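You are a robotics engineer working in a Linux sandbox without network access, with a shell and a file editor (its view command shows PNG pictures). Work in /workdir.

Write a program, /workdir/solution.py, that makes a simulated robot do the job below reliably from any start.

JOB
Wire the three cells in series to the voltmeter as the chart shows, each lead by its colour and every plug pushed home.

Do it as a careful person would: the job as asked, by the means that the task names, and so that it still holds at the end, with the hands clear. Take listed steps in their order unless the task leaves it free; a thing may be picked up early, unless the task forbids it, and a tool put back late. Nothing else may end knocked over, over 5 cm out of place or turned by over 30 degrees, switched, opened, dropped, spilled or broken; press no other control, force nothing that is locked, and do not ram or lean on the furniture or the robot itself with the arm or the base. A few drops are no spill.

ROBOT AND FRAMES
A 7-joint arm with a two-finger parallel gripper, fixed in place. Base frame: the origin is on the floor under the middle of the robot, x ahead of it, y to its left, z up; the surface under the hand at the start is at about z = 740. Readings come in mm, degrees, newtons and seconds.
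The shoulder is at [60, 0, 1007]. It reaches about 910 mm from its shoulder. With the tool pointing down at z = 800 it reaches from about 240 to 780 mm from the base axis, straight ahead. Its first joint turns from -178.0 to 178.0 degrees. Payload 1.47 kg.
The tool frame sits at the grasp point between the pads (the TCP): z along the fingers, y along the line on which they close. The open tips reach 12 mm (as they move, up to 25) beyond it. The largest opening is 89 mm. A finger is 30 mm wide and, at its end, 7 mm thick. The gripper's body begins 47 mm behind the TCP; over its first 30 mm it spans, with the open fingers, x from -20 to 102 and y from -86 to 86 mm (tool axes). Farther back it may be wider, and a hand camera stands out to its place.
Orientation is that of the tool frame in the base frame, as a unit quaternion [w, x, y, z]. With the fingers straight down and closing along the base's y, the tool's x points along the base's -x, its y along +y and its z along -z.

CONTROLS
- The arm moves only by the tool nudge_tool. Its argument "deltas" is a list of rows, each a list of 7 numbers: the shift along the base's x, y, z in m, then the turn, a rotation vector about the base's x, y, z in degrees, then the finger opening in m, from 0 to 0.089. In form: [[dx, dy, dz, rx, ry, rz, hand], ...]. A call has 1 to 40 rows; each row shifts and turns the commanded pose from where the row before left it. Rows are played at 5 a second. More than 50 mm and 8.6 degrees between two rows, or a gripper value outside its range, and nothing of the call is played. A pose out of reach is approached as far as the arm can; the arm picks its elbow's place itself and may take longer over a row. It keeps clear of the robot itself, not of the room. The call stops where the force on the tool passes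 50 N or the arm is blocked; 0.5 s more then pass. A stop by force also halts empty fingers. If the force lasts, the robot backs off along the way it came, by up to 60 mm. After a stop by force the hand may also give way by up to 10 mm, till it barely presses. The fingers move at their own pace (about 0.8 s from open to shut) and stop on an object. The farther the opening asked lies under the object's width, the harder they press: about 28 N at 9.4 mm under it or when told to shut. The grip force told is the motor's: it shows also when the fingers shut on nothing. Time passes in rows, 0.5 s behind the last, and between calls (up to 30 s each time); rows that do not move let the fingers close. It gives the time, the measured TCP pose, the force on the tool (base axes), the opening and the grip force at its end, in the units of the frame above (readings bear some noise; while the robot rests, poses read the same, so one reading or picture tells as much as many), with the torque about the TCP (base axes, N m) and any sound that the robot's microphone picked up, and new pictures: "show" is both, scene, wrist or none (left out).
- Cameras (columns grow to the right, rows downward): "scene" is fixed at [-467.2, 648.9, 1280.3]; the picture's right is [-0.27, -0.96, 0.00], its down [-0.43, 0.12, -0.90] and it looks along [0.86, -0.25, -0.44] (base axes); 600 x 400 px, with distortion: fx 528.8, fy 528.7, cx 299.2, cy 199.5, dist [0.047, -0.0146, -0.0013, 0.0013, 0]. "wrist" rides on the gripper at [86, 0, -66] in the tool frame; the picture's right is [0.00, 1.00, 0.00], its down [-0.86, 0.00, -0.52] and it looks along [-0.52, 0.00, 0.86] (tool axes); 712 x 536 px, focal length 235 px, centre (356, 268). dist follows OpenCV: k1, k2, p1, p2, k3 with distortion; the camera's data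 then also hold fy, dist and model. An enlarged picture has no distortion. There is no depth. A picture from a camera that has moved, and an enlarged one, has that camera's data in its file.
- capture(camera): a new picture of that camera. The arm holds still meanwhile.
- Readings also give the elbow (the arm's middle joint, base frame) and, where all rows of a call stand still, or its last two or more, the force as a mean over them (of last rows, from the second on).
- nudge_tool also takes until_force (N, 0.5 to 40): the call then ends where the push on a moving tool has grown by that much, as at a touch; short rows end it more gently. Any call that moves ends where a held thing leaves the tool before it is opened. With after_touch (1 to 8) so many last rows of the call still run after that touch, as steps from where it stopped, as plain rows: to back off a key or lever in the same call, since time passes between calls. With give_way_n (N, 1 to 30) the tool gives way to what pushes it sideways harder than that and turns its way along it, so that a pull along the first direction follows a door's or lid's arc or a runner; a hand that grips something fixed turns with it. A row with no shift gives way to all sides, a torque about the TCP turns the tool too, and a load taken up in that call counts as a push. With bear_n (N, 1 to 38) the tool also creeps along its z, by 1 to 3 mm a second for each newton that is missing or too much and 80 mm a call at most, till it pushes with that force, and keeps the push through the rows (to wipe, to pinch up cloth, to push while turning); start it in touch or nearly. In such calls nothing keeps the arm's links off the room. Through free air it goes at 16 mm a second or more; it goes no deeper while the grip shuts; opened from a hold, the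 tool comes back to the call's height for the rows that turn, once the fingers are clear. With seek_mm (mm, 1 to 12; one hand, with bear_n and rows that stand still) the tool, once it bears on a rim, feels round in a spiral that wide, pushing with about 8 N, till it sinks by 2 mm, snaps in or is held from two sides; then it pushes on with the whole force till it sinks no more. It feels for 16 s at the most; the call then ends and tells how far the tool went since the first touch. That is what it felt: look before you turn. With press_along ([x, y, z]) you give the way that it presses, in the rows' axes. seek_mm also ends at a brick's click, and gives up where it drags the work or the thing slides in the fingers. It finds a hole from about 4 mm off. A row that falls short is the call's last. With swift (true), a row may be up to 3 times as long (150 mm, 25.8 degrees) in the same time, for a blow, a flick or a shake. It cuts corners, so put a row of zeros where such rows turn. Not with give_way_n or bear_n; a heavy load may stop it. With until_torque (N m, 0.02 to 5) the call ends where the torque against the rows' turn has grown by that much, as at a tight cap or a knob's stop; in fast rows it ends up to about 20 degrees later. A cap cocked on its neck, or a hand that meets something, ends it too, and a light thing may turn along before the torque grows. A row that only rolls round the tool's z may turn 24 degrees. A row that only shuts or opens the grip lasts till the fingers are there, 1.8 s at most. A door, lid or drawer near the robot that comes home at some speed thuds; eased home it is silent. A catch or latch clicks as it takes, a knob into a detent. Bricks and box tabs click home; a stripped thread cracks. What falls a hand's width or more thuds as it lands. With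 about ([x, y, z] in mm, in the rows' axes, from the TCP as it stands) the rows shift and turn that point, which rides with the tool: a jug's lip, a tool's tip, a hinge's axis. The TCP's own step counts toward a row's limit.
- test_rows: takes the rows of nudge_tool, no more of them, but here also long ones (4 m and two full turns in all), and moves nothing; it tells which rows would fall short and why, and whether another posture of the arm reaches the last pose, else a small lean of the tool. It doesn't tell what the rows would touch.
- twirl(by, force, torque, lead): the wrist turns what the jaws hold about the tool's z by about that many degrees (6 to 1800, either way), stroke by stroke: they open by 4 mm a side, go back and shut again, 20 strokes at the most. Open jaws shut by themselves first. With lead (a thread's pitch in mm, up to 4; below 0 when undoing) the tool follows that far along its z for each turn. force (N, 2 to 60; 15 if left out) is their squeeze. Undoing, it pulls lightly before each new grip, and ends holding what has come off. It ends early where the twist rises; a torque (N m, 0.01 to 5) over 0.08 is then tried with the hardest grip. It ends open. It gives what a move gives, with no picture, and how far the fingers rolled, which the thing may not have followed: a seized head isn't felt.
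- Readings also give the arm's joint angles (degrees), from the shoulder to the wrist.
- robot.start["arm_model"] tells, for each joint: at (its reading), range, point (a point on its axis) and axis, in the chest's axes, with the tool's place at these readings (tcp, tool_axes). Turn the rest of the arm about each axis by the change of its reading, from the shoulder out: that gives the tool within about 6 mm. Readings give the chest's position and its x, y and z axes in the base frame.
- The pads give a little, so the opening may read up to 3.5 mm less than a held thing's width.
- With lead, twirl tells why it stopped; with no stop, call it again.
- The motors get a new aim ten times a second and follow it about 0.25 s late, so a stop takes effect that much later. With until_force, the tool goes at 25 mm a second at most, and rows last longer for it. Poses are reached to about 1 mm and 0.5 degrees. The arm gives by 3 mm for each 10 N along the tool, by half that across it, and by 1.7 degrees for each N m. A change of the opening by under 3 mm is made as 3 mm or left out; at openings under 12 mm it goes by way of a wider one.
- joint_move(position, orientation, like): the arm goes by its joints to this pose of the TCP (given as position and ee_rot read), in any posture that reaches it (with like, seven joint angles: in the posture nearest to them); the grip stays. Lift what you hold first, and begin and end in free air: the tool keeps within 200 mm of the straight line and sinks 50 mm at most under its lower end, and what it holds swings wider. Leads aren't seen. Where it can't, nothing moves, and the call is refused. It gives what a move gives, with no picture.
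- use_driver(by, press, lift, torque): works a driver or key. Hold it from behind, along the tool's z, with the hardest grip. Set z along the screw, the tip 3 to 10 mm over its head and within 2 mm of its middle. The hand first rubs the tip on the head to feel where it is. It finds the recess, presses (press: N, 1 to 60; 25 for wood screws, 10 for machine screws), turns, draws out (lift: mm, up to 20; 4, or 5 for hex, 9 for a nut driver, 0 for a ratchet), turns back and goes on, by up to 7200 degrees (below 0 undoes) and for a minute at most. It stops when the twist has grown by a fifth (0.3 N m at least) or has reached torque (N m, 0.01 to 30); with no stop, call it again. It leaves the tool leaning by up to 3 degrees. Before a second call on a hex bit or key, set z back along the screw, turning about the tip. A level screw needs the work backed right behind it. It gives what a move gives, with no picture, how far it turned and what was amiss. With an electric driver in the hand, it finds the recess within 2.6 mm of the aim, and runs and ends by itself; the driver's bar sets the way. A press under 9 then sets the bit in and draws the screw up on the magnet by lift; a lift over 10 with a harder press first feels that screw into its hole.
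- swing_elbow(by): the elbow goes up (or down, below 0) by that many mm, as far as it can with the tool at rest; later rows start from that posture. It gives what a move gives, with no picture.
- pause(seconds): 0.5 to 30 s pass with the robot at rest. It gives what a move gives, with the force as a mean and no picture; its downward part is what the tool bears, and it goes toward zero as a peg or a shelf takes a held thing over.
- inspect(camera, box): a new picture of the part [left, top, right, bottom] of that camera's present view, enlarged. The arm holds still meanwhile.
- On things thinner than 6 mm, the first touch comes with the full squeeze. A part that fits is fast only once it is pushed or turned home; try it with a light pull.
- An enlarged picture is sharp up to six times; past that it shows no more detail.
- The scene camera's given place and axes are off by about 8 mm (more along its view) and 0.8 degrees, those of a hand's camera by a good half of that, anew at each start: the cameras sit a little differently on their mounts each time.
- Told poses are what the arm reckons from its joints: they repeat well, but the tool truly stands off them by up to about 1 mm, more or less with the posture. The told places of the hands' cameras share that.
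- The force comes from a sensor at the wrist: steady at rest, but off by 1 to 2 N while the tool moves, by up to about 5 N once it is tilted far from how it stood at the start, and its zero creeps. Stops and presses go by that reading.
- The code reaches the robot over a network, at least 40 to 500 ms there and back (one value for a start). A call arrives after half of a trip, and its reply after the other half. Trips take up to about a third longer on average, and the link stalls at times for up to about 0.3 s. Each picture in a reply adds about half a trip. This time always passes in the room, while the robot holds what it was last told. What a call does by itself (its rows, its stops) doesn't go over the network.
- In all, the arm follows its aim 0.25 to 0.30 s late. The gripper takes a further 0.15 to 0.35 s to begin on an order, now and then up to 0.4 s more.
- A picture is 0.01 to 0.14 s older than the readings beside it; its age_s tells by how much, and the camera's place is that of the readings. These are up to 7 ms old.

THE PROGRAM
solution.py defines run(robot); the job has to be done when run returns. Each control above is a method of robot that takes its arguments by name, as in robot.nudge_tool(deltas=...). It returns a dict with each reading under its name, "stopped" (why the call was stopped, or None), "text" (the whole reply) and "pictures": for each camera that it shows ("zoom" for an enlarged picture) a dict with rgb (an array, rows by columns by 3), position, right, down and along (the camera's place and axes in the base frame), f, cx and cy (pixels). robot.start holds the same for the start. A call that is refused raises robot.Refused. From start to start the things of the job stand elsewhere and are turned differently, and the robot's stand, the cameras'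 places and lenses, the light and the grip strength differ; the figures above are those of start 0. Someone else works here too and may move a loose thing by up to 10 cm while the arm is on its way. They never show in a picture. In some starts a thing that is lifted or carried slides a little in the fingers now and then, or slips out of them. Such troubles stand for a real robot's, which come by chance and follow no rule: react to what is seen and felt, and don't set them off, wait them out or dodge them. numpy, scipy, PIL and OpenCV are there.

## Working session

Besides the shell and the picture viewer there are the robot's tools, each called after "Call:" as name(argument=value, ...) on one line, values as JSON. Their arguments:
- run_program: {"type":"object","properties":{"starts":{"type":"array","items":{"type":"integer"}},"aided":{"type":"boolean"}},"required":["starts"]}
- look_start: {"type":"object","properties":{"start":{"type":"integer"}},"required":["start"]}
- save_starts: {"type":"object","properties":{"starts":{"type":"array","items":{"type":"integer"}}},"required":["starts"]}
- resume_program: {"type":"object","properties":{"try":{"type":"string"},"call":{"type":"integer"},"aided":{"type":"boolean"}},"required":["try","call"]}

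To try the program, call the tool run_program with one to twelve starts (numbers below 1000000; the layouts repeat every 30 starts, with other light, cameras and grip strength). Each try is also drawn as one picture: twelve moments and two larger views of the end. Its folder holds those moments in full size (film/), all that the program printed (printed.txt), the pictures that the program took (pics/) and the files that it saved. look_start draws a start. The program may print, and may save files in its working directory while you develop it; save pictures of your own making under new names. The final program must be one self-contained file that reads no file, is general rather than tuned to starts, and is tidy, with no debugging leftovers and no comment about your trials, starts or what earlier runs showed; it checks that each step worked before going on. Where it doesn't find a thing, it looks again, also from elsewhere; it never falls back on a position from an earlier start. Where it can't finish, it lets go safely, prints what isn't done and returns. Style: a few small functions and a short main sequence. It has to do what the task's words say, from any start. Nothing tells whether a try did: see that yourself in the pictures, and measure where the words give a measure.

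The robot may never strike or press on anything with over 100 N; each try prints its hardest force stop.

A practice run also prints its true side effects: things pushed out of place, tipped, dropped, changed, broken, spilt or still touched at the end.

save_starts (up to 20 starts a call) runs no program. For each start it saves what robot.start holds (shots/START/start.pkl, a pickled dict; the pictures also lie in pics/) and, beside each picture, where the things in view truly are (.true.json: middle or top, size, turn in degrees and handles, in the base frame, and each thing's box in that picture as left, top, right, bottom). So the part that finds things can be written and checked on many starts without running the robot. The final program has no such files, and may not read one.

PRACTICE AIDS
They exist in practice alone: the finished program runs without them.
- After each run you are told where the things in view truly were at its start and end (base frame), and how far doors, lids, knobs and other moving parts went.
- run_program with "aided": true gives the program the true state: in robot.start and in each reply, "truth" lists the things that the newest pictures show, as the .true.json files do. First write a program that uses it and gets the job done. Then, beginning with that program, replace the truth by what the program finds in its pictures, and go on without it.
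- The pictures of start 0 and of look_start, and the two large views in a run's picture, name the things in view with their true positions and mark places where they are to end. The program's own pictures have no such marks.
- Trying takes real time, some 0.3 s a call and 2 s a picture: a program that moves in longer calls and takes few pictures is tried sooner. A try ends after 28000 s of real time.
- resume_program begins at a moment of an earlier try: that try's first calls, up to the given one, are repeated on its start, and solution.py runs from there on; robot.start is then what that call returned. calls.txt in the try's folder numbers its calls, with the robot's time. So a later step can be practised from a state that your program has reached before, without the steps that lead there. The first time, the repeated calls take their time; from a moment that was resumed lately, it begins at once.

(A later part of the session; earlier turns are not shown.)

```bash
cd /workdir && sed -n 330,760p solution.py
```

```text
    slope = np.gradient(gaussian_filter1d(dark, 4))
    pairs = (slope - slope[:, None]) * (abs(y - y[:, None] - arm.hand) < 5)
    left, right = y[list(np.unravel_index(np.argmax(pairs), pairs.shape))]
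    if pairs.max() < 0.08:
        return []
    return [(middle, view.picture, view.pixels(middle + (left + right) / 2 * axes[:, 1])[0])]


def calibrate(views, fingers, board):
    """Fits the board's pose and the camera's mount to the discs in several views and to the fingertips."""
    sights = [(view.picture, see_discs(view, board)) for view in views]

    def misfit(x):
        errors = [x[3:6] / 1.5, x[6:] / 10]
        for picture, discs in sights:
            view = View(picture, x[3:])
            for name, pixel in discs.items():
                place = Board(*x[:3]).socket(name)
                errors.append((view.pixels(place) - pixel) * np.linalg.norm(place - view.eye) / view.f)
        for place, picture, column in fingers:
            view = View(picture, x[3:])
            errors.append(np.repeat(view.pixels(place)[0] - column, 50) * np.linalg.norm(place - view.eye) / view.f)
        return np.concatenate(errors)

    fit = least_squares(misfit, [*board.origin[:2], board.yaw, *np.zeros(6)], loss="soft_l1", f_scale=1.5)
    return Board(*fit.x[:3]), fit.x[3:], sum(len(discs) for _, discs in sights)


def find_board(arm):
    """Spots the board, then measures it and the camera's mount from nearby."""
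    board = spot_board(View(arm.robot.start["pictures"]["wrist"]))
    for bearing in (45, 75, 15, 105, -15):
        if board is not None:
            arm.swing(board.pose(245, -130, HIGH, -20, 0), -1)
            arm.grip(OPEN)
            views = [arm.look()]
            board = spot_board(views[0])
        if board is not None:
            arm.go(board.pose(245, -240, 110, -20, 0))
            fingers = see_fingers(arm)
            for pose in (board.pose(40, -150, 110, -25, 30), board.pose(170, -130, 100, -35, 10),
                         board.pose(400, -170, 190, -45, 5), board.pose(330, -120, 90, -40, 30)):
                arm.go(pose)
                views.append(arm.look())
            for _ in range(2):
                board, arm.mount, count = calibrate([View(view.picture, arm.mount) for view in views], fingers, board)
            if count >= 10:
                return board
        arm.rise()
        arm.swing(Pose(arm.chest + 420 * heading(bearing) + 100 * UP, bearing - 25, 0), -1)
        board = spot_board(arm.look())
    return None


# ---- Seeing plugs and cords ----

# A plug along its own axis, from its middle: relief -27.5 to -17.5, body to 9.5, pin to 27.5.
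TIP, SHOULDER_AT, BACK, TAIL = 27.5, 9.5, -17.5, -27.5
BODY = np.array([(x, y, z) for x in (BACK + 2, SHOULDER_AT - 2) for y in (-5, 5) for z in (-5, 5)])
HUES = {"red": (-20, 12), "yellow": (36, 65), "blue": (205, 250)}


class Plug:
    def __init__(self, colour, middle, yaw, roll=0.0):
        self.colour, self.middle, self.yaw, self.roll = colour, np.array(middle), yaw, roll
        self.axes = Rotation.from_euler("ZX", [yaw, roll], degrees=True).as_matrix().T
        self.fit, self.sight, self.socket = 0.0, None, None
        self.pitch = 0.0  # how far its pin pointed up in the fingers, where that was too far to seat it

    def world(self, points):
        return self.middle + np.asarray(points, float) @ self.axes


def colour_map(rgb, colour, dark=0.6):
    """How much each pixel looks like a lead of that colour, from 0 to 1; black begins under the value dark."""
    hue, saturation, value = cv2.split(cv2.cvtColor(cv2.GaussianBlur(rgb, (0, 0), 0.6), cv2.COLOR_RGB2HSV))
    if colour == "black":
        return np.clip((dark - value) / 0.2, 0, 1) * np.clip((0.16 - saturation * value) / 0.06, 0, 1)
    low, high = HUES[colour]
    return np.clip((saturation - 0.15) / 0.4, 0, 1) * ((hue - low) % 360 < high - low) * np.clip(value / 0.15, 0, 1)


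def outline(view, plug, count=48):
    """Pixels round the silhouette of the plug's body, their outward normals and the pixels per mm."""
    scale = view.f / ((plug.middle - view.eye) @ view.axes[2])
    corners = view.pixels(plug.world(BODY))
    turn = np.linspace(0, 2 * np.pi, 24, endpoint=False)
    rounded = corners[:, None] + 2 * scale * np.stack([np.cos(turn), np.sin(turn)], 1)
    hull = rounded.reshape(-1, 2)[cv2.convexHull(rounded.reshape(-1, 2).astype(np.float32), returnPoints=False)[:, 0]]
    sides = np.roll(hull, -1, 0) - hull
    ends = np.cumsum(np.linalg.norm(sides, axis=1))
    along = np.linspace(0, ends[-1], count, endpoint=False)
    i = np.searchsorted(ends, along, side="right")
    sides = sides[i] / np.linalg.norm(sides[i], axis=1, keepdims=True)
    return np.roll(hull, -1, 0)[i] - sides * (ends[i] - along)[:, None], sides[:, ::-1] * [1, -1], scale


def values(image, pixels):
    return cv2.remap(image, np.clip(pixels, -1e4, 1e4).reshape(1, -1, 2).astype(np.float32), None,
                     cv2.INTER_LINEAR).reshape(pixels.shape[:-1])


def likeness(view, shade, plug):
    """How well a colour map shows the plug: body filled, edge clear, relief at the tail and none at the pin."""
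    edge, normal, scale = outline(view, plug)
    steps = np.array([0.5, 1.5, 3.0])[:, None, None] * scale * normal
    body = values(shade, edge - steps).mean() - values(shade, edge + steps).mean()
    tail = values(shade, view.pixels(plug.world([(x, 0, 0) for x in (-24, -27, -30, -34)]))).mean()
    pin = values(shade, view.pixels(plug.world([(x, 0, 0) for x in (22, 25, 29, 32)]))).mean()
    return 0.8 * body + 0.2 * (tail - pin)


def fit_lying(sight, colour, place, roll):
    """The best pose of a plug that lies on the bench, on a face or on an edge, with its body near the place."""
    view, shade = sight.view, sight.shades[colour]

    def plug(x):
        return Plug(colour, np.array([x[0], x[1], BENCH + 7 / heading(roll)[0]]) + 4 * heading(x[2]), x[2], roll)

    def refine(guesses):
        x = np.array(max(guesses, key=lambda x: likeness(view, shade, plug(x))))
        return minimize(lambda x: -likeness(view, shade, plug(x)), x, method="Nelder-Mead",
                        options={"initial_simplex": x + np.vstack([np.zeros(3), np.diag([2, 2, 8])]),
                                 "xatol": 0.15, "fatol": 1e-3})

    rough = refine([[*place[:2], yaw] for yaw in range(0, 360, 15)]).x
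    best = refine([rough + ahead * heading(rough[2]) + [0, 0, flip] for ahead in range(-12, 13) for flip in (0, 180)])
    found = plug(best.x)
    found.fit, found.sight = -best.fun, sight
    return found


# Boxes on the bench as (u, v, h) ranges: base plate, meter, cell stands and jars.
SOLIDS = [((-51, 546), (-3, 200), (0, 8)), ((402, 522), (0, 100), (0, 158))] \
    + [((u - 25, u + 79), (0, 100), (0, 76)) for u in (0, 140, 280)] \
    + [((u - 12, u + 79), (12, 90), (0, 180)) for u in (0, 140, 280)]
BENCH_EDGE, BENCH_ENDS = -274, (-375, 810)

Scene = namedtuple("Scene", "loose seated sights")


def solids(seated):
    return np.array(SOLIDS + [((SOCKETS[s] - 8, SOCKETS[s] + 8), (-38, 0), (38, 54)) for s in seated], float)


class Sight:
    """What a view shows on the bench: a map for each colour, without the fingers, the apparatus and the floor."""

    def __init__(self, view, board, seated, dark=0.7):
        rgb = view.balanced()
        pixels = np.stack(np.meshgrid(np.arange(1, rgb.shape[1], 3), np.arange(1, rgb.shape[0], 3)), -1)
        across, down = np.moveaxis((pixels - view.centre) / view.f, -1, 0)
        eye, rays = board.local(view.eye), view.rays(pixels) @ board.axes.T
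        free = (down < 0.075) | ((abs(across) > 0.2 + 0.9 * down) & (down < 0.7))
        free &= eye[1] - rays[..., 1] * eye[2] / rays[..., 2] > BENCH_EDGE
        for box in solids(seated) + [-2, 2]:
            ends = (box - eye[:, None]) / rays[..., None]
            free &= np.maximum(ends.min(-1).max(-1), 0) > ends.max(-1).min(-1)
        free = cv2.resize(free.astype(np.float32), rgb.shape[1::-1])
        around = np.ones((int(15 * view.f / eye[2]) * 2 + 1,) * 2)
        light = np.maximum(cv2.morphologyEx(cv2.blur(rgb.max(2), (3, 3)), cv2.MORPH_CLOSE, around), 0.2)
        self.view, self.shades = view, {colour: colour_map(rgb, colour) * free for colour in SHORT}
        self.shades["black"] = colour_map(rgb / light[..., None], "black", dark) * free

    def shade(self, colour, points):
        return values(self.shades[colour], self.view.pixels(points))

    def others(self, colour, points):
        return np.max([self.shade(other, points) for other in CHART if other != colour], 0)

    def plugs(self, colour, grid, rolls=(0,)):
        """The plugs of a colour that lie on a 1 mm grid of places."""
        mask = self.view.sample(self.shades[colour], grid) > 0.45
        depth = cv2.GaussianBlur(cv2.distanceTransform(mask.astype(np.uint8), cv2.DIST_L2, 5), (0, 0), 3)
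        depth[cv2.dilate((depth > 15).astype(np.uint8), np.ones((61, 61))) > 0] = 0
        found = []
        for _ in range(6):
            peak = np.unravel_index(np.argmax(depth), depth.shape)
            if depth[peak] < 2.8:
                break
            depth[np.linalg.norm(grid - grid[peak], axis=2) < 17] = 0
            found.append(max((fit_lying(self, colour, grid[peak], roll) for roll in rolls), key=lambda plug: plug.fit))
        return [plug for plug in found if plug.fit > 0.45]


class Overview(Sight):
    """Several sights laid over each other."""

    def __init__(self, sights):
        self.sights = sights

    def shade(self, colour, points):
        return np.max([sight.shade(colour, points) for sight in self.sights], 0)


def trace(plug, reach):
    """Follows the cord from the plug: for each 8 mm of its length the place and the direction back to the plug."""
    point, yaw, turns = plug.world([TAIL, 0, -5]), plug.yaw, np.arange(-36, 37, 3)
    for length in range(8, reach, 8):
        rays = np.array([point - np.arange(4, 22, 2)[:, None] * heading(yaw + turn) for turn in turns])
        seen = plug.sight.shade(plug.colour, rays).mean(1) - abs(turns) / 250
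        if seen.max() < 0.1 and length > 60:
            return
        yaw += turns[np.argmax(seen)]
        point = point - 8 * heading(yaw) - np.clip(point[2] - BENCH - 2, 0, 4) * UP
        yield length, point, yaw


def plugged(board, colour, socket):
    plug = Plug(colour, board.socket(socket) - SHOULDER_AT * board.axes[1], board.yaw)
    plug.socket = socket
    return plug


def far_end(board, sights, colour, mate, socket):
    """A stand-in for a plug that isn't seen: it lies where the cord from its seated mate passes out of sight."""
    plug = plugged(board, colour, mate)
    plug.sight = Overview(sights)
    *_, (_, point, yaw) = trace(plug, 300 if colour in SHORT else 1100)
    end = Plug(colour, point + 5 * UP, yaw + 180)
    end.sight, end.socket = plug.sight, socket
    return end


def look_from(arm, board, u, v=-96, turn=180, tilt=0):
    """Goes high over the bench; turned round, the camera stands straight above the row of sockets."""
    arm.rise()
    return arm.swing(board.pose(u, v, HIGH + 15, turn, tilt), 1 if turn or u > 200 else -1)


def loose_plugs(board, found, seated):
    """The best of the plugs found, each with its socket: left goes to left, so that no lead is crossed."""
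    loose = []
    for colour, ends in CHART.items():
        sockets, best = [name for name in ends if name not in seated], []
        for plug in sorted(found, key=lambda plug: -plug.fit):
            if plug.colour == colour and all(np.linalg.norm(other.middle - plug.middle) > 19 for other in best):
                best.append(plug)
        best = sorted(best[:len(sockets)], key=lambda plug: board.local(plug.middle)[0])
        if len(best) == 1:
            sockets.sort(key=lambda name: np.linalg.norm(board.socket(name) - best[0].middle))
        for plug, name in zip(best, sockets):
            plug.socket = name
            loose.append(plug)
    return loose


def survey(arm, board, seated, sure):
    """Looks over the bench from both ends, and from more places till each loose plug fits better than sure."""
    ends = sorted([(0,), (510,)], key=lambda end: abs(end[0] - board.local(arm.pose.place)[0]))
    found, sights = [], []
    for station in (*ends, (600, -60, 180, -20), (250,), (-100, -60, 180, -20), (400, -96, 0), (100, -96, 0)):
        look_from(arm, board, *station)
        sights.append(Sight(arm.look(), board, seated))
        grid = board.grid(np.clip([station[0] - 300, station[0] + 300], *BENCH_ENDS), (BENCH_EDGE, 170), 7)
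        found += [plug for colour in CHART for plug in sights[-1].plugs(colour, grid)]
        loose = loose_plugs(board, found, seated)
        if len(sights) > 1 and sum(plug.fit > sure for plug in loose) + len(seated) == len(SOCKETS):
            break
    lost = [(colour, mate, socket) for colour, ends in CHART.items() for mate, socket in (ends, ends[::-1])
            if mate in seated and socket not in seated | {plug.socket for plug in loose}]
    filled = see_gaps(arm, board) if lost else {}
    loose += [far_end(board, sights, colour, mate, socket) for colour, mate, socket in lost if socket not in filled]
    return Scene(loose, seated, sights)


def excess(lengths):
    """By how much each plug stands out beyond the line that the plugs make."""
    along = [SOCKETS[name] for name in lengths]
    slope = np.clip(siegelslopes([*lengths.values()], along)[0], -0.006, 0.006) if len(along) > 4 else 0
    beyond = {name: length - SHOULDER_AT + BACK - slope * (SOCKETS[name] - 245) for name, length in lengths.items()}
    usual = np.clip(np.median([0, *beyond.values()]), -4, 4)
    return {name: length - usual for name, length in beyond.items()}


def standing_out(view, board, colour, name):
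    """How far from the face the body of a plug of that colour ends, seen from above the socket; None without one."""
    across, out = np.meshgrid(np.arange(-14, 14, 0.25), np.arange(12, 55, 0.25))
    points = board.world(np.stack([SOCKETS[name] + across, -out, np.full(out.shape, 52)], -1))
    shown = np.float32(view.sample(colour_map(view.balanced(), colour, 0.55), points) > 0.5)
    bands = cv2.blur(cv2.morphologyEx(shown, cv2.MORPH_CLOSE, np.ones((1, 13))), (5, 1))  # closed over highlights
    flanks = np.minimum(bands[:, 6:62], bands[:, 50:106])  # 11 mm apart, for each place of the plug's middle
    body = max(np.cumsum(flanks - 0.5, 0).T, key=np.max)
    return out[np.argmax(body), 0] if body.max() > 12 and np.argmax(body) < len(body) - 8 else None


def see_gaps(arm, board):
    """For each socket with a plug of the right colour in it: how much farther that stands out than the others."""
    lengths, names = {}, list(SOCKETS)
    for pair in zip(names[::2], names[1::2]):
        middle = np.mean([SOCKETS[name] for name in pair])
        look_from(arm, board, middle, -105)
        view = arm.zoom(board.world([middle, -25, 50]), 45)
        lengths.update({name: standing_out(view, board, colour, name)
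                        for colour in CHART for name in CHART[colour] if name in pair})
    gaps = excess({name: length for name, length in lengths.items() if length})
    return {name: gap for name, gap in gaps.items() if gap > -2.5}  # what ends any nearer lies on the bench below


# ---- Choosing the next grip ----

# Points on the outside of the hand in the tool frame, from slices given as (least x, most x, half width, z).
HAND = np.array([(x, y, z) for low, high, half, z in [
    (-15, 15, 20, 26), (-15, 15, 24, 8), (-15, 15, 30, -8), (-15, 15, 37, -22), (-18, 18, 54, -40),
    (-20, 110, 54, -64), (-38, 110, 54, -80), (-60, 110, 54, -92), (-60, 110, 54, -135)]
    for x in np.linspace(low, high, 7) for y in np.linspace(-half, half, 9)])
HELD = np.array([17.0, 0, -23.5])  # a held plug's middle from the tool: ahead, left, up
LEVEL = tool_axes(0, TILT)  # turns the tool's frame into that of a held plug
HANG = 355.0  # height of the tool at which a short lead hangs free
DANGLE = 48.0  # how far behind the tool it then hangs
# The way (v, h, tilt) that sets its hanging plug down and tips it over with the pin toward the board.
LANDING = ((-50, 350, 35), (-54, 328, 35), (-128, 292, 25), (-183, 235, 15), (-200, 170, 5))

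Grip = namedtuple("Grip", "plug pose flip cord cost")  # cord: how far behind the plug's middle its cord is taken
Task = namedtuple("Task", "cost grip side seats")  # a plug that isn't seated is laid in a better place


def clearance(board, seated, pose):
    """Least distance between the hand and the apparatus on the way down to a pose."""
    points = board.local(pose.place + HAND @ tool_axes(pose.yaw, pose.tilt).T)
    points = (points + np.arange(0, 70, 12)[:, None, None] * UP).reshape(-1, 1, 3)
    boxes = solids(seated)
    return np.maximum(boxes[..., 0] - points, points - boxes[..., 1]).max(2).min()


def clutter(sight, colour, pose):
    """How much of other leads lies where the fingertips come down; a cord right across counts about 1."""
    ahead, left = np.meshgrid(np.arange(-14, 28, 2), np.arange(-24, 25, 2))
    points = pose.place + ahead[..., None] * heading(pose.yaw) + left[..., None] * heading(pose.yaw + 90)
    points[..., 2] = BENCH + 3
    return sight.others(colour, points).sum() / 40


def holding(board, middle, yaw, flip=0, tilt=TILT):
    """The tool's pose that holds a plug with this middle and yaw: from its cord's side or, flipped, from its pin's."""
    place = middle - 4 * heading(yaw) - tool_axes(yaw + flip, tilt) @ ((HELD - [4, 0, 0]) @ LEVEL)
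    return Pose(place, board.yaw + wrap(yaw + flip - board.yaw), tilt)


def crossing(plug, along, aside, up):
    """Over how many mm of a stretch along the plug another lead shows at these offsets."""
    return plug.sight.others(plug.colour, plug.world(list(product(range(*along), aside, [up])))).sum() / len(aside)


def pinned(plug):
    """Whether another lead crosses the plug's pin."""
    return crossing(plug, (12, 28), (-4, 4), 1) > 1.5


def covered(plug, pose):
    """Whether another lead lies on the plug so that the fingers would take it too."""
    on_body = crossing(plug, (-33, 8), (-1, 0, 1), 4) > 2
    return on_body or (pinned(plug) and clutter(plug.sight, plug.colour, pose) > 0.9)


def shelter(board, place, sockets):
    """How much the cords from these sockets hang over a place: 1 within the loop of a short lead."""
    u, v, _ = board.local(place)
    spans = [(SOCKETS[name], SOCKETS[name], 0.4) for name in sockets]
    spans += [(SOCKETS[a], SOCKETS[b], 1) for a, b in map(CHART.get, SHORT) if {a, b} <= sockets]
    across = max((most * np.clip(2 + min(u - left, right - u) / 20, 0, 1) for left, right, most in spans), default=0)
    return across * np.clip((v + 170) / 35, 0, 1)


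def body_grip(board, seated, plug, flip, tried):
    """The grip on a plug's body. If it last sat pitched in the fingers, they now lean half as far that way."""
    pitch = 0 if flip else sum(old.plug.pitch for old in tried if old.plug.socket == plug.socket)
    pose = holding(board, plug.middle, plug.yaw, flip, TILT + np.clip(pitch / 2, -10, 4))
    room = clearance(board, seated, pose)
    cost = clutter(plug.sight, plug.colour, pose) + crossing(plug, (-20, 9), (-3, 0, 3), 8) + 4 * max(0.7 - plug.fit, 0)
    cost += max(16 - room, 0) + 8 * shelter(board, plug.middle, seated) ** 2
    return Grip(plug, pose, flip, 0, cost if room > 3 else np.inf)


def cord_grips(board, seated, plug):
    """The best grips along the cord behind a plug, by which the plug can be drawn out."""
    grips = []
    for (length, point, yaw), askew in product(trace(plug, 170 if plug.colour in SHORT else 420), (0, -20, 20)):
        turn = (yaw + askew - board.yaw + 90) % 180 - 90
        pose = Pose(point - 2 * heading(board.yaw + turn) + 25.5 * UP, board.yaw + turn, 4.0)
        if length >= 24 and clearance(board, seated, pose) > 10 and board.local(point)[1] > BENCH_EDGE + 25:
            cost = 2 * clutter(plug.sight, plug.colour, pose) + 14 * shelter(board, point, seated) ** 2
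            grips.append(Grip(plug, pose, 0, length - TAIL, cost + length / 150 + abs(askew) / 40))
    return sorted(grips, key=lambda grip: grip.cost)[:10:2]


def strain_cost(arm, pose, side):
    strain = arm.posture(pose, side)[1]
    return strain ** 2 if strain < 1.5 else np.inf


def waiting(colour, seated):
    """The pairs of sockets that are still to be wired before this lead."""
    return [set(CHART[other]) for other in list(CHART)[:list(CHART).index(colour)] if set(CHART[other]) - seated]


def in_the_way(board, colour, place, seated):
    """How much a plug of that colour at the place would hinder the leads that come before it, from 0 to 1."""
    return shelter(board, place + 100 * board.axes[1], set().union(*waiting(colour, seated)))


def home(board, socket):
    return holding(board, board.socket(socket) - SHOULDER_AT * board.axes[1], board.yaw)


def hangs(grip, seated):
    """Whether the grip can lift a whole lead off the bench and go on to a socket."""
    return grip.plug.colour in SHORT and not (grip.cord or grip.flip) and seated.isdisjoint(CHART[grip.plug.colour])


def hanging(arm, board, side, u, v, h, tilt, turn=0.0):
    """The tool's pose at a height from which a held lead hangs over a place."""
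    pose = arm.eased(board.pose(u, v, h, turn, tilt), side)
    return shifted(pose, DANGLE * heading(pose.yaw))


def slack(arm, pose, side):
    """The pose turned by the few degrees that closing jaws take up, if that keeps the wrist off its stop."""
    return arm.eased(pose, side, 172, 7)


def taking(arm, grip, side, tried):
    """What speaks against a grip with the wrist wound to that side."""
    if np.isinf(grip.cost):
        return np.inf
    again = sum(np.linalg.norm(old.pose.place - grip.pose.place) < 20
                for old in tried if bool(old.cord) == bool(grip.cord) and old.plug.colour == grip.plug.colour)
    return grip.cost + 2.5 * again + strain_cost(arm, slack(arm, grip.pose, side), side)


def seating(arm, board, grip, side, seated):
```

```bash
cd /workdir && sed -n 760,1200p solution.py
```

```text
def seating(arm, board, grip, side, seated):
    """The cost of going on from a grip to its socket, and the side to which the wrist is wound there."""
    twist = 0 if hangs(grip, seated) else 2 if grip.plug.colour in SHORT else 0.7
    goal = home(board, grip.plug.socket)
    return min((min(strain_cost(arm, goal, then), 3) + twist * (then != side), then) for then in (-1, 1))


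def drawing(arm, board, plug, seated, tried):
    """The ways to draw a plug out by its cord."""
    return [Task(taking(arm, grip, side, tried), grip, side, False)
            for grip in cord_grips(board, seated, plug) for side in (-1, 1)]


def unplugging(arm, board, colour, seated, tried):
    """The ways to begin a half wired short lead afresh from its seated plug."""
    sockets = seated.intersection(CHART[colour]) if colour in SHORT else ()
    grips = [Grip(plugged(board, colour, name), home(board, name), 0, 0, 0) for name in sockets]
    return [Task(taking(arm, grip, side, tried), grip, side, True) for grip in grips for side in (-1, 1)]


def blocking(board, plug, scene, whole):
    """Whether the plug, or what is lifted with it, lies where an earlier lead will hang that isn't yet begun."""
    ends = [end for end in scene.loose if end is plug or (whole and end.colour == plug.colour)]
    places = [end.middle for end in ends]
    if plug.colour not in SHORT:
        places += [point - 90 * board.axes[1] for _, point, _ in trace(plug, 170)]
    begun = any(pair & scene.seated for pair in waiting(plug.colour, scene.seated))
    return not begun and any(in_the_way(board, plug.colour, place, scene.seated) > 0.3 for place in places)


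def tasks_for(arm, board, plug, scene, tried):
    """The ways to get on with a plug. Leads go in turn, but one that blocks an earlier one goes first."""
    seated = scene.seated
    grip, flipped = (body_grip(board, seated, plug, flip, tried) for flip in (0, 180))
    whole = hangs(grip, seated)
    blocks = blocking(board, plug, scene, whole) and sum(old.plug.colour == plug.colour for old in tried) < 3
    tasks = [Task(taking(arm, grip, side, tried) + seating(arm, board, grip, side, seated)[0], grip, side,
                  not (whole and blocks)) for side in (-1, 1)]
    if min(task.cost for task in tasks) > 3:
        tasks += [Task(4 + taking(arm, flipped, side, tried), flipped, side, False) for side in (-1, 1)]
        tasks += [task._replace(cost=5 + task.cost) for task in drawing(arm, board, plug, seated, tried)]
        tasks += [task._replace(cost=7 + task.cost) for task in unplugging(arm, board, plug.colour, seated, tried)]
    rank = -6 if blocks else 12 * len(waiting(plug.colour, seated))
    return [task._replace(cost=rank + task.cost) for task in tasks]


def cheapest(tasks):
    return min((task for task in tasks if np.isfinite(task.cost)), key=lambda task: task.cost, default=None)


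def spot_cost(board, colour, middle, yaw, scene):
    """What speaks against laying a plug there: it should be easy to take again and in no other lead's way."""
    pose = holding(board, middle, yaw)
    cost = max(20 - clearance(board, scene.seated, pose), 0)
    cost += max(clutter(sight, colour, pose) for sight in scene.sights)
    cost += 6 * shelter(board, middle, scene.seated) + 6 * in_the_way(board, colour, middle, scene.seated)
    cost += max(BENCH_EDGE + 60 - board.local(middle)[1], 0) / 10
    others = [(np.linalg.norm(other.middle - middle), other.colour) for other in scene.loose if other.colour != colour]
    return cost + sum(np.interp(distance, (40, 130 if other in SHORT else 70), (5, 0)) for distance, other in others)


def parking(arm, board, plug, scene):
    """For a short lead that is in the way: the u for its other plug and the pose that lays the held one."""
    def park(u):
        middles = board.world([(u, -85, 7), (u + width, -90, 7)])
        pose = holding(board, middles[1], board.yaw)
        side = arm.easier_side(pose)
        cost = sum(spot_cost(board, plug.colour, middle, board.yaw, scene) for middle in middles)
        cost += sum(min(strain_cost(arm, p, side), 20) for p in (pose, hanging(arm, board, side, u, *LANDING[0])))
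        return cost + np.linalg.norm(pose.place - arm.pose.place) / 800, u, pose

    width = 90 if plug.socket == CHART[plug.colour][1] else -90
    return min(map(park, range(-260 - width // 2, 760 - width // 2, 20)), key=lambda spot: spot[0])[1:]


def free_spot(arm, board, grip, side, scene):
    """The tool's pose that lays the held plug, or draws it by its cord, to where it is easy to take again."""
    def lay(u, v):
        middle = board.world([u, v, 7])
        if grip.cord:
            pose = grip.pose._replace(place=board.world([u, v - 50, 29]))
            away = (plug.middle - pose.place) * [1, 1, 0]
            middle = plug.middle - away * max(1 - grip.cord / np.linalg.norm(away), 0)
            yaw = np.degrees(np.arctan2(away[1], away[0]))
        else:
            pose = holding(board, middle, board.yaw, grip.flip)._replace(yaw=board.yaw + grip.flip * side)
            pose = arm.eased(pose, side, 165)
            yaw = pose.yaw - grip.flip
        cost = spot_cost(board, plug.colour, middle, yaw, scene) + min(strain_cost(arm, pose, side), 20)
        cost += max(20 - clearance(board, scene.seated, pose), 0) + 3 * (np.linalg.norm(plug.middle - middle) < 30)
        cost += np.linalg.norm(pose.place - arm.pose.place) / 400 + abs(u - SOCKETS[plug.socket]) / 600
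        for name in scene.seated & set(CHART[plug.colour]):
            cost += max(np.linalg.norm(pose.place - board.socket(name)) + 0.7 * grip.cord - tether, 0)
            cost += 3 * ((u - SOCKETS[name]) * (SOCKETS[plug.socket] - SOCKETS[name]) < 0)
        return cost, pose

    plug = grip.plug
    tether = 215 if plug.colour in SHORT else 780
    return min((lay(u, v) for u in range(-160, 750, 20) for v in (-90, -140, -190)), key=lambda spot: spot[0])[1]


# ---- Taking, carrying and seating the plugs ----

HOVER = 60.0
SNAG = 7.0  # pull in N at which a carried lead counts as caught
ROUNDS = 40  # grips that are tried before giving up


def set_back(board, pose, v):
    """The pose moved away from the board as far as v, if it is nearer."""
    return shifted(pose, min(v - board.local(pose.place)[1], 0) * board.axes[1])


def holds_plug(arm):
    return arm.hand == 0 and 11 < arm.reply["opening"] < 21.5


def come_over(arm, board, pose, side):
    """Comes down to hover over a pose; the wrist is wound to its last degrees only down there."""
    hover = shifted(pose, HOVER * UP)
    easy = arm.eased(set_back(board, hover, -70), side)
    return arm.swing(aloft(easy), side) and arm.go(easy, hover, step=25)


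def find_again(view, board, plug, seated):
    """The plug as a close view shows it, or None. If black fits badly, the grey of a sheen is let in too."""
    near, (u, v, _) = [], board.local(plug.middle)
    for dark in (0.5, 0.7):
        sight = Sight(view, board, seated, dark)
        near += sight.plugs(plug.colour, board.grid((u - 35, u + 35), (v - 35, v + 35), 7), (0, 45))
        if plug.colour in SHORT or any(other.fit > 0.7 for other in near):
            break
    return max(near, key=lambda other: other.fit - np.linalg.norm(other.middle - plug.middle) / 100, default=None)


def see_lying(arm, board, grip, seated):
    """Looks closely at the plug under the hovering hand and follows it.

    Gives its grip as seen there, at an endless cost if it can't be taken from here, or None if it is gone.
    """
    plug = grip.plug
    for _ in range(3):
        seen = find_again(arm.zoom(plug.middle, 45), board, plug, seated)
        if seen is None or seen.fit < 0.55:
            return None
        pose = holding(board, seen.middle, seen.yaw, grip.flip, grip.pose.tilt)
        pose = pose._replace(yaw=arm.pose.yaw + wrap(pose.yaw - arm.pose.yaw))
        if abs(pose.yaw - arm.pose.yaw) > 40 or clearance(board, seated, pose) < 1:
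            return grip._replace(plug=seen, cost=np.inf)
        if np.linalg.norm(seen.middle - plug.middle) < 8 and abs(wrap(seen.yaw - plug.yaw)) < 12:
            over_cords = 2.5 * UP * (clutter(seen.sight, plug.colour, pose) > 0.3)
            return grip._replace(plug=seen, pose=shifted(pose, over_cords))
        arm.go(shifted(pose, HOVER * UP))
        plug = seen
    return None


def close_on(arm, pose):
    """Comes down to the pose and shuts the fingers, unless they meet something on the way."""
    if arm.go(shifted(pose, 30 * UP), step=15, until_force=5):
        arm.go(pose, step=4, until_force=3)
    if np.linalg.norm(arm.pose.place - pose.place) < 5:
        arm.grip(0)


def unplug(arm, board, grip, seated):
    """Pulls a seated plug out again and tells whether it came."""
    close_on(arm, grip.pose)
    if holds_plug(arm) and arm.shift(-50 * board.axes[1], step=2, until_force=35) and holds_plug(arm):
        seated.remove(grip.plug.socket)
        return True
    arm.grip(OPEN)
    return False


def second_thoughts(arm, board, planned, seen, scene, tried):
    """The ways to go on if the close look speaks against the planned grip."""
    if np.isinf(seen.cost):
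        seen.plug.socket, seen.plug.sight = planned.plug.socket, planned.plug.sight
        return tasks_for(arm, board, seen.plug, scene, tried) if planned.plug in scene.loose else []
    if covered(seen.plug, seen.pose) and sum(bool(old.cord) for old in tried) < 5:
        return drawing(arm, board, planned.plug, scene.seated, tried)
    return []


def take(arm, board, task, scene, tried):
    """Takes hold of the plug, or of its cord if another lead lies on it. Gives the task that is begun, or None."""
    grip = task.grip
    tried.append(grip)
    if not come_over(arm, board, slack(arm, grip.pose, task.side), task.side):
        return None
    if grip.plug.socket in scene.seated:
        return task if unplug(arm, board, grip, scene.seated) else None
    if grip.cord:
        close_on(arm, grip.pose)
        return task if arm.reply["opening"] < 6 else None
    seen = see_lying(arm, board, grip, scene.seated)
    instead = seen and cheapest(second_thoughts(arm, board, grip, seen, scene, tried))
    if instead and arm.rise():
        return take(arm, board, instead, scene, tried)
    if instead or not seen or np.isinf(seen.cost):
        return None
    close_on(arm, slack(arm, seen.pose, task.side))
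    if holds_plug(arm) and pinned(seen.plug):
        arm.shift(5 * UP - 22 * heading(seen.plug.yaw), step=8, until_force=SNAG)
    return task if holds_plug(arm) else None


def carry(arm, *poses):
    """Brings what is held through the poses; stops where the lead is caught or leaves the fingers."""
    return arm.go(*poses, step=12, until_force=SNAG)


def spread(arm, board, u, side):
    """Lifts the held short lead till it hangs free of all others and lands its other plug in front of u."""
    since = board.local(arm.pose.place - DANGLE * heading(arm.pose.yaw))[0], arm.pose.yaw - board.yaw
    way = [hanging(arm, board, side, along, -130, HANG, TILT, turn) for along, turn in np.linspace(since, (u, 0), 10)]
    way = [drawn_in(pose) for pose in way] + [hanging(arm, board, side, u, *step) for step in LANDING]
    return carry(arm, shifted(arm.pose, HOVER * UP), *way)


def lay_down(arm, pose):
    """Puts what is held down at the pose and tells whether it got there."""
    if not carry(arm, shifted(pose, np.clip(arm.pose.place[2] - pose.place[2], 15, HOVER) * UP)):
        return False
    arm.go(shifted(pose, 10 * UP), pose, step=8, until_force=4)
    return True


def let_go(arm):
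    """Opens the fingers, near the bench if they hold a plug, and lifts them clear of the cords."""
    if holds_plug(arm) and arm.pose.place[2] > BENCH + 40:
        arm.shift((BENCH + 31 - arm.pose.place[2]) * UP, step=8, until_force=3)
    if arm.hand != OPEN:
        arm.grip(OPEN)
    for pull in (SNAG, 15, 30):
        if arm.rise(step=12, until_force=pull):
            break
        if arm.reply["stopped"]:
            arm.shift(-30 * UP, step=8, until_force=4)
            arm.grip(OPEN + 14)
            arm.grip(OPEN)
        else:
            arm.shift(-70 * heading(arm.bearing(arm.pose.place)), step=12, until_force=pull)


def find_pin(sample, edge):
    """The side offset and top of the pin's round end where it shows over the body's edge, and how well it fits."""
    turn = np.radians(np.arange(0, 181, 10))
    normals = np.vstack([np.stack([np.cos(turn), np.sin(turn)], 1), [(1, 0), (-1, 0)] * 2])
    rim = 1.9 * normals - [0, 1.9] - np.outer([0] * len(turn) + [0.4, 0.4, 0.8, 0.8], [0, 1])
    tops = np.array(list(product(np.arange(-3, 3.1, 0.1), edge + np.arange(1, 6, 0.1))))
    inside, outside = (sample(tops[:, None] + rim + way * normals) for way in (-0.25, 0.25))
    step = np.minimum(np.abs(inside - outside).max(2) / (outside.mean(2) + 0.01), 0.15) / 0.15
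    shown = tops[:, None, 1] + rim[:, 1] > edge + 0.4
    fit = (step * shown).sum(1) / (shown.sum(1) + 4)
    return *tops[np.argmax(fit)], fit.max()


def see_held(arm, colour, reach):
    """The tip in the tool frame and the pitch of the held plug, which stands out by reach; None if it isn't there."""
    view = arm.zoom(arm.pose.place + (HELD + [8, 0, 0]) @ LEVEL @ arm.axes.T, 30)
    tcp, axes = arm.measured()
    frame, tip = LEVEL @ axes.T, HELD + [TIP + reach, 0, 0]
    origin, rgb = tcp + tip @ frame, view.balanced()
    across_view = np.array([frame[1], np.cross(origin - view.eye, frame[1]) / np.linalg.norm(origin - view.eye)])
    grid = np.stack(np.meshgrid(np.arange(-5, 5.1, 0.2), np.arange(-14, 14, 0.1)), -1)
    filled = np.cumsum(view.sample(colour_map(rgb, colour), origin + grid @ across_view) - 0.5, 0)
    row = int(np.percentile(filled.argmax(0), 35))
    edge = grid[row, 0, 1]
    aside, top, fit = find_pin(lambda places: view.sample(rgb, origin + places @ across_view), edge)
    ahead, _, up = frame @ across_view[1]
    pitch = 3.6 * (top - edge - 3.3) - np.degrees(np.arcsin(ahead)) + 23.5 + 0.45 * top
    if arm.reply["opening"] > 17:
        aside, top, fit, pitch = 0, edge + 3.4, 1, 0
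    if fit < 0.45:
        pitch = -12  # the pin points so far down that the body hides it
    return ((tip + [0, aside, (top - 1.3) / up]) @ LEVEL, pitch) if filled[row].mean() > 8 else None


def see_hole(arm, board, name):
    """The socket's hole as seen from just before it, or None. Its rim stands out a little, and so shows too low."""
    view = arm.zoom(board.socket(name), 25)
    pale = view.picture["rgb"].min(2).astype(np.float32)
    template = rings([2.2, 2.6, 3.1, 3.5], [0, 1, 1, 0.45], 4, 8)
    (du, dh), fit = best_match(face_patch(view, pale, board, name, 10, 8), template, 8)
    return board.socket(name) + du * board.axes[0] + (dh + 0.6) * UP if fit > 0.45 else None


def push_home(arm, board):
    """Pushes the held plug in, harder if need be, and tells whether it snapped home."""
    for force in (22, 32):
        arm.shift(30 * board.axes[1], step=2, until_force=force)
        if "snap" in arm.reply["text"]:
            return True
    return False


def line_up(arm, board, plug, side, reach):
    """Brings the held plug's pin before its socket. Gives the pin's tip in the tool frame, or None."""
    there = carry(arm, arm.eased(board.pose(SOCKETS[plug.socket], -135, 92, 0, -5), side, 168))
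    held = there and holds_plug(arm) and see_held(arm, plug.colour, reach)
    if not held:
        return None
    tip, pitch = held
    if not -11 < pitch < 7:
        plug.pitch = pitch
        return None
    tilt = TILT - min(pitch, 4) * (abs(pitch) > 2.5)
    place = board.socket(plug.socket) - 18 * board.axes[1] - tool_axes(board.yaw, tilt) @ tip
    return tip if carry(arm, Pose(place, board.yaw, tilt)) else None


def seat(arm, board, plug, side):
    """Pushes the held plug home in its socket and lets go of it; else keeps it in front of the socket."""
    inward, reach = board.axes[1], 0.0

    def to_go(hole):
        tcp, axes = arm.measured()
        return hole - tcp - axes @ tip

    for higher in (0, 0.8, -0.8, 1.8):
        tip = line_up(arm, board, plug, side, reach)
        if tip is None:
            return False
        hole = see_hole(arm, board, plug.socket)
        if hole is None:
            continue
        arm.shift(to_go(hole) - 6 * inward + higher * UP, step=5, until_force=5)
        arm.shift((to_go(hole) @ inward + 12) * inward, step=2, until_force=10)
        depth = -to_go(hole) @ inward
        if depth > 4.5 and holds_plug(arm) and ("snap" in arm.reply["text"] or push_home(arm, board)):
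            arm.grip(OPEN)
            return True
        if depth < 4.5:
            reach = np.clip(reach - depth, -3, 10)
        arm.shift((to_go(hole) @ inward - 12) * inward, step=4)
    return False


def mend(arm, board, socket, gap):
    """Feels for a plug that stands out of its socket by the gap and pushes it home. Tells whether there was one."""
    pose = shifted(home(board, socket), -gap * board.axes[1])
    if come_over(arm, board, pose, arm.easier_side(pose)):
        close_on(arm, pose)
    taken = holds_plug(arm)
    if taken:
        arm.shift((gap + 18) * board.axes[1], step=2, until_force=30)
        arm.grip(OPEN)
    let_go(arm)
    return taken


def stuck(arm, board, socket):
    """Whether a plug that has left the fingers sticks in its socket; if so, it is pushed home."""
    let_go(arm)
    gaps = see_gaps(arm, board)
    return socket in gaps and mend(arm, board, socket, gaps[socket])


def lift_out(arm, board, grip, side):
    """Lifts what is held and brings it away from the board; a wide turn is made well clear of the apparatus."""
    lifted = shifted(arm.pose, (15 if grip.cord else HOVER) * UP)
    turn = lifted.yaw - board.yaw
    if grip.cord or (abs(turn) < 70 and not grip.flip):
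        return carry(arm, lifted, set_back(board, lifted, -75))
    clear = set_back(board, lifted, -165)
    return carry(arm, lifted, clear, clear._replace(yaw=board.yaw + (grip.flip * side or 45 * np.sign(turn))))


def bring(arm, board, task, scene):
    """Seats the plug that was just taken or else lays it down again. Tells whether it is seated."""
    grip, side, spot = task.grip, task.side, None
    u = sum(SOCKETS[name] for name in CHART[grip.plug.colour] if name != grip.plug.socket)
    if task.seats:
        side = seating(arm, board, grip, side, scene.seated)[1]
    elif hangs(grip, scene.seated):
        u, spot = parking(arm, board, grip.plug, scene)
        side = arm.easier_side(spot)
    arm.pose = origin = arm.pose._replace(yaw=arm.pose.yaw + 180 * (side - task.side))
    free = spread(arm, board, u, side) if hangs(grip, scene.seated) else lift_out(arm, board, grip, side)
    if free and task.seats and seat(arm, board, grip.plug, side):
        return True
    if not (grip.cord or holds_plug(arm)):
        return task.seats and stuck(arm, board, grip.plug.socket)
    if arm.reply["stopped"] or not lay_down(arm, spot or free_spot(arm, board, grip, side, scene)):
        lay_down(arm, origin)
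    return False


# ---- The job ----

def work(arm, board, seated, tried):
    """Seats one more plug, or lays one where it is easier to seat. Tells whether there was anything to try."""
    for sure in (0.55, 1):
        scene = survey(arm, board, seated, sure)
        tasks = [task for plug in scene.loose for task in tasks_for(arm, board, plug, scene, tried)]
        if cheapest(tasks):
            task = take(arm, board, cheapest(tasks), scene, tried)
            if task and bring(arm, board, task, scene):
                seated.add(task.grip.plug.socket)
            let_go(arm)
            return True
    return False


def wire(arm, board):
    """Seats the plugs, looks each one over and mends what is amiss. Gives the sockets that aren't done."""
    seated, tried = set(), []
    for passes_left in (3, 2, 1, 0):
        while len(seated) < len(SOCKETS) and len(tried) < ROUNDS and work(arm, board, seated, tried):
            pass
        gaps = see_gaps(arm, board)
        amiss = [name for name in SOCKETS if gaps.get(name, np.inf) > 1.5]
        if not passes_left or (seated == set(gaps) and seated.isdisjoint(amiss)):
            return amiss
        seated = {name for name in SOCKETS if name in seated | set(gaps)
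                  and (name not in amiss or mend(arm, board, name, gaps.get(name, 0)))}


def run(robot):
    arm = Arm(robot)
    try:
        board = find_board(arm)
        if board is None:
            print("Not done: the cells and the meter weren't found, so no lead is plugged in.")
            return
        amiss = wire(arm, board)
        print("Not done: no plug is home in " + ", ".join(amiss) + "." if amiss else "All eight plugs are home.")
    except robot.Refused as refusal:
        print("Not done: the wiring broke off unchecked, as a move was refused:", refusal)
        let_go(arm)
```

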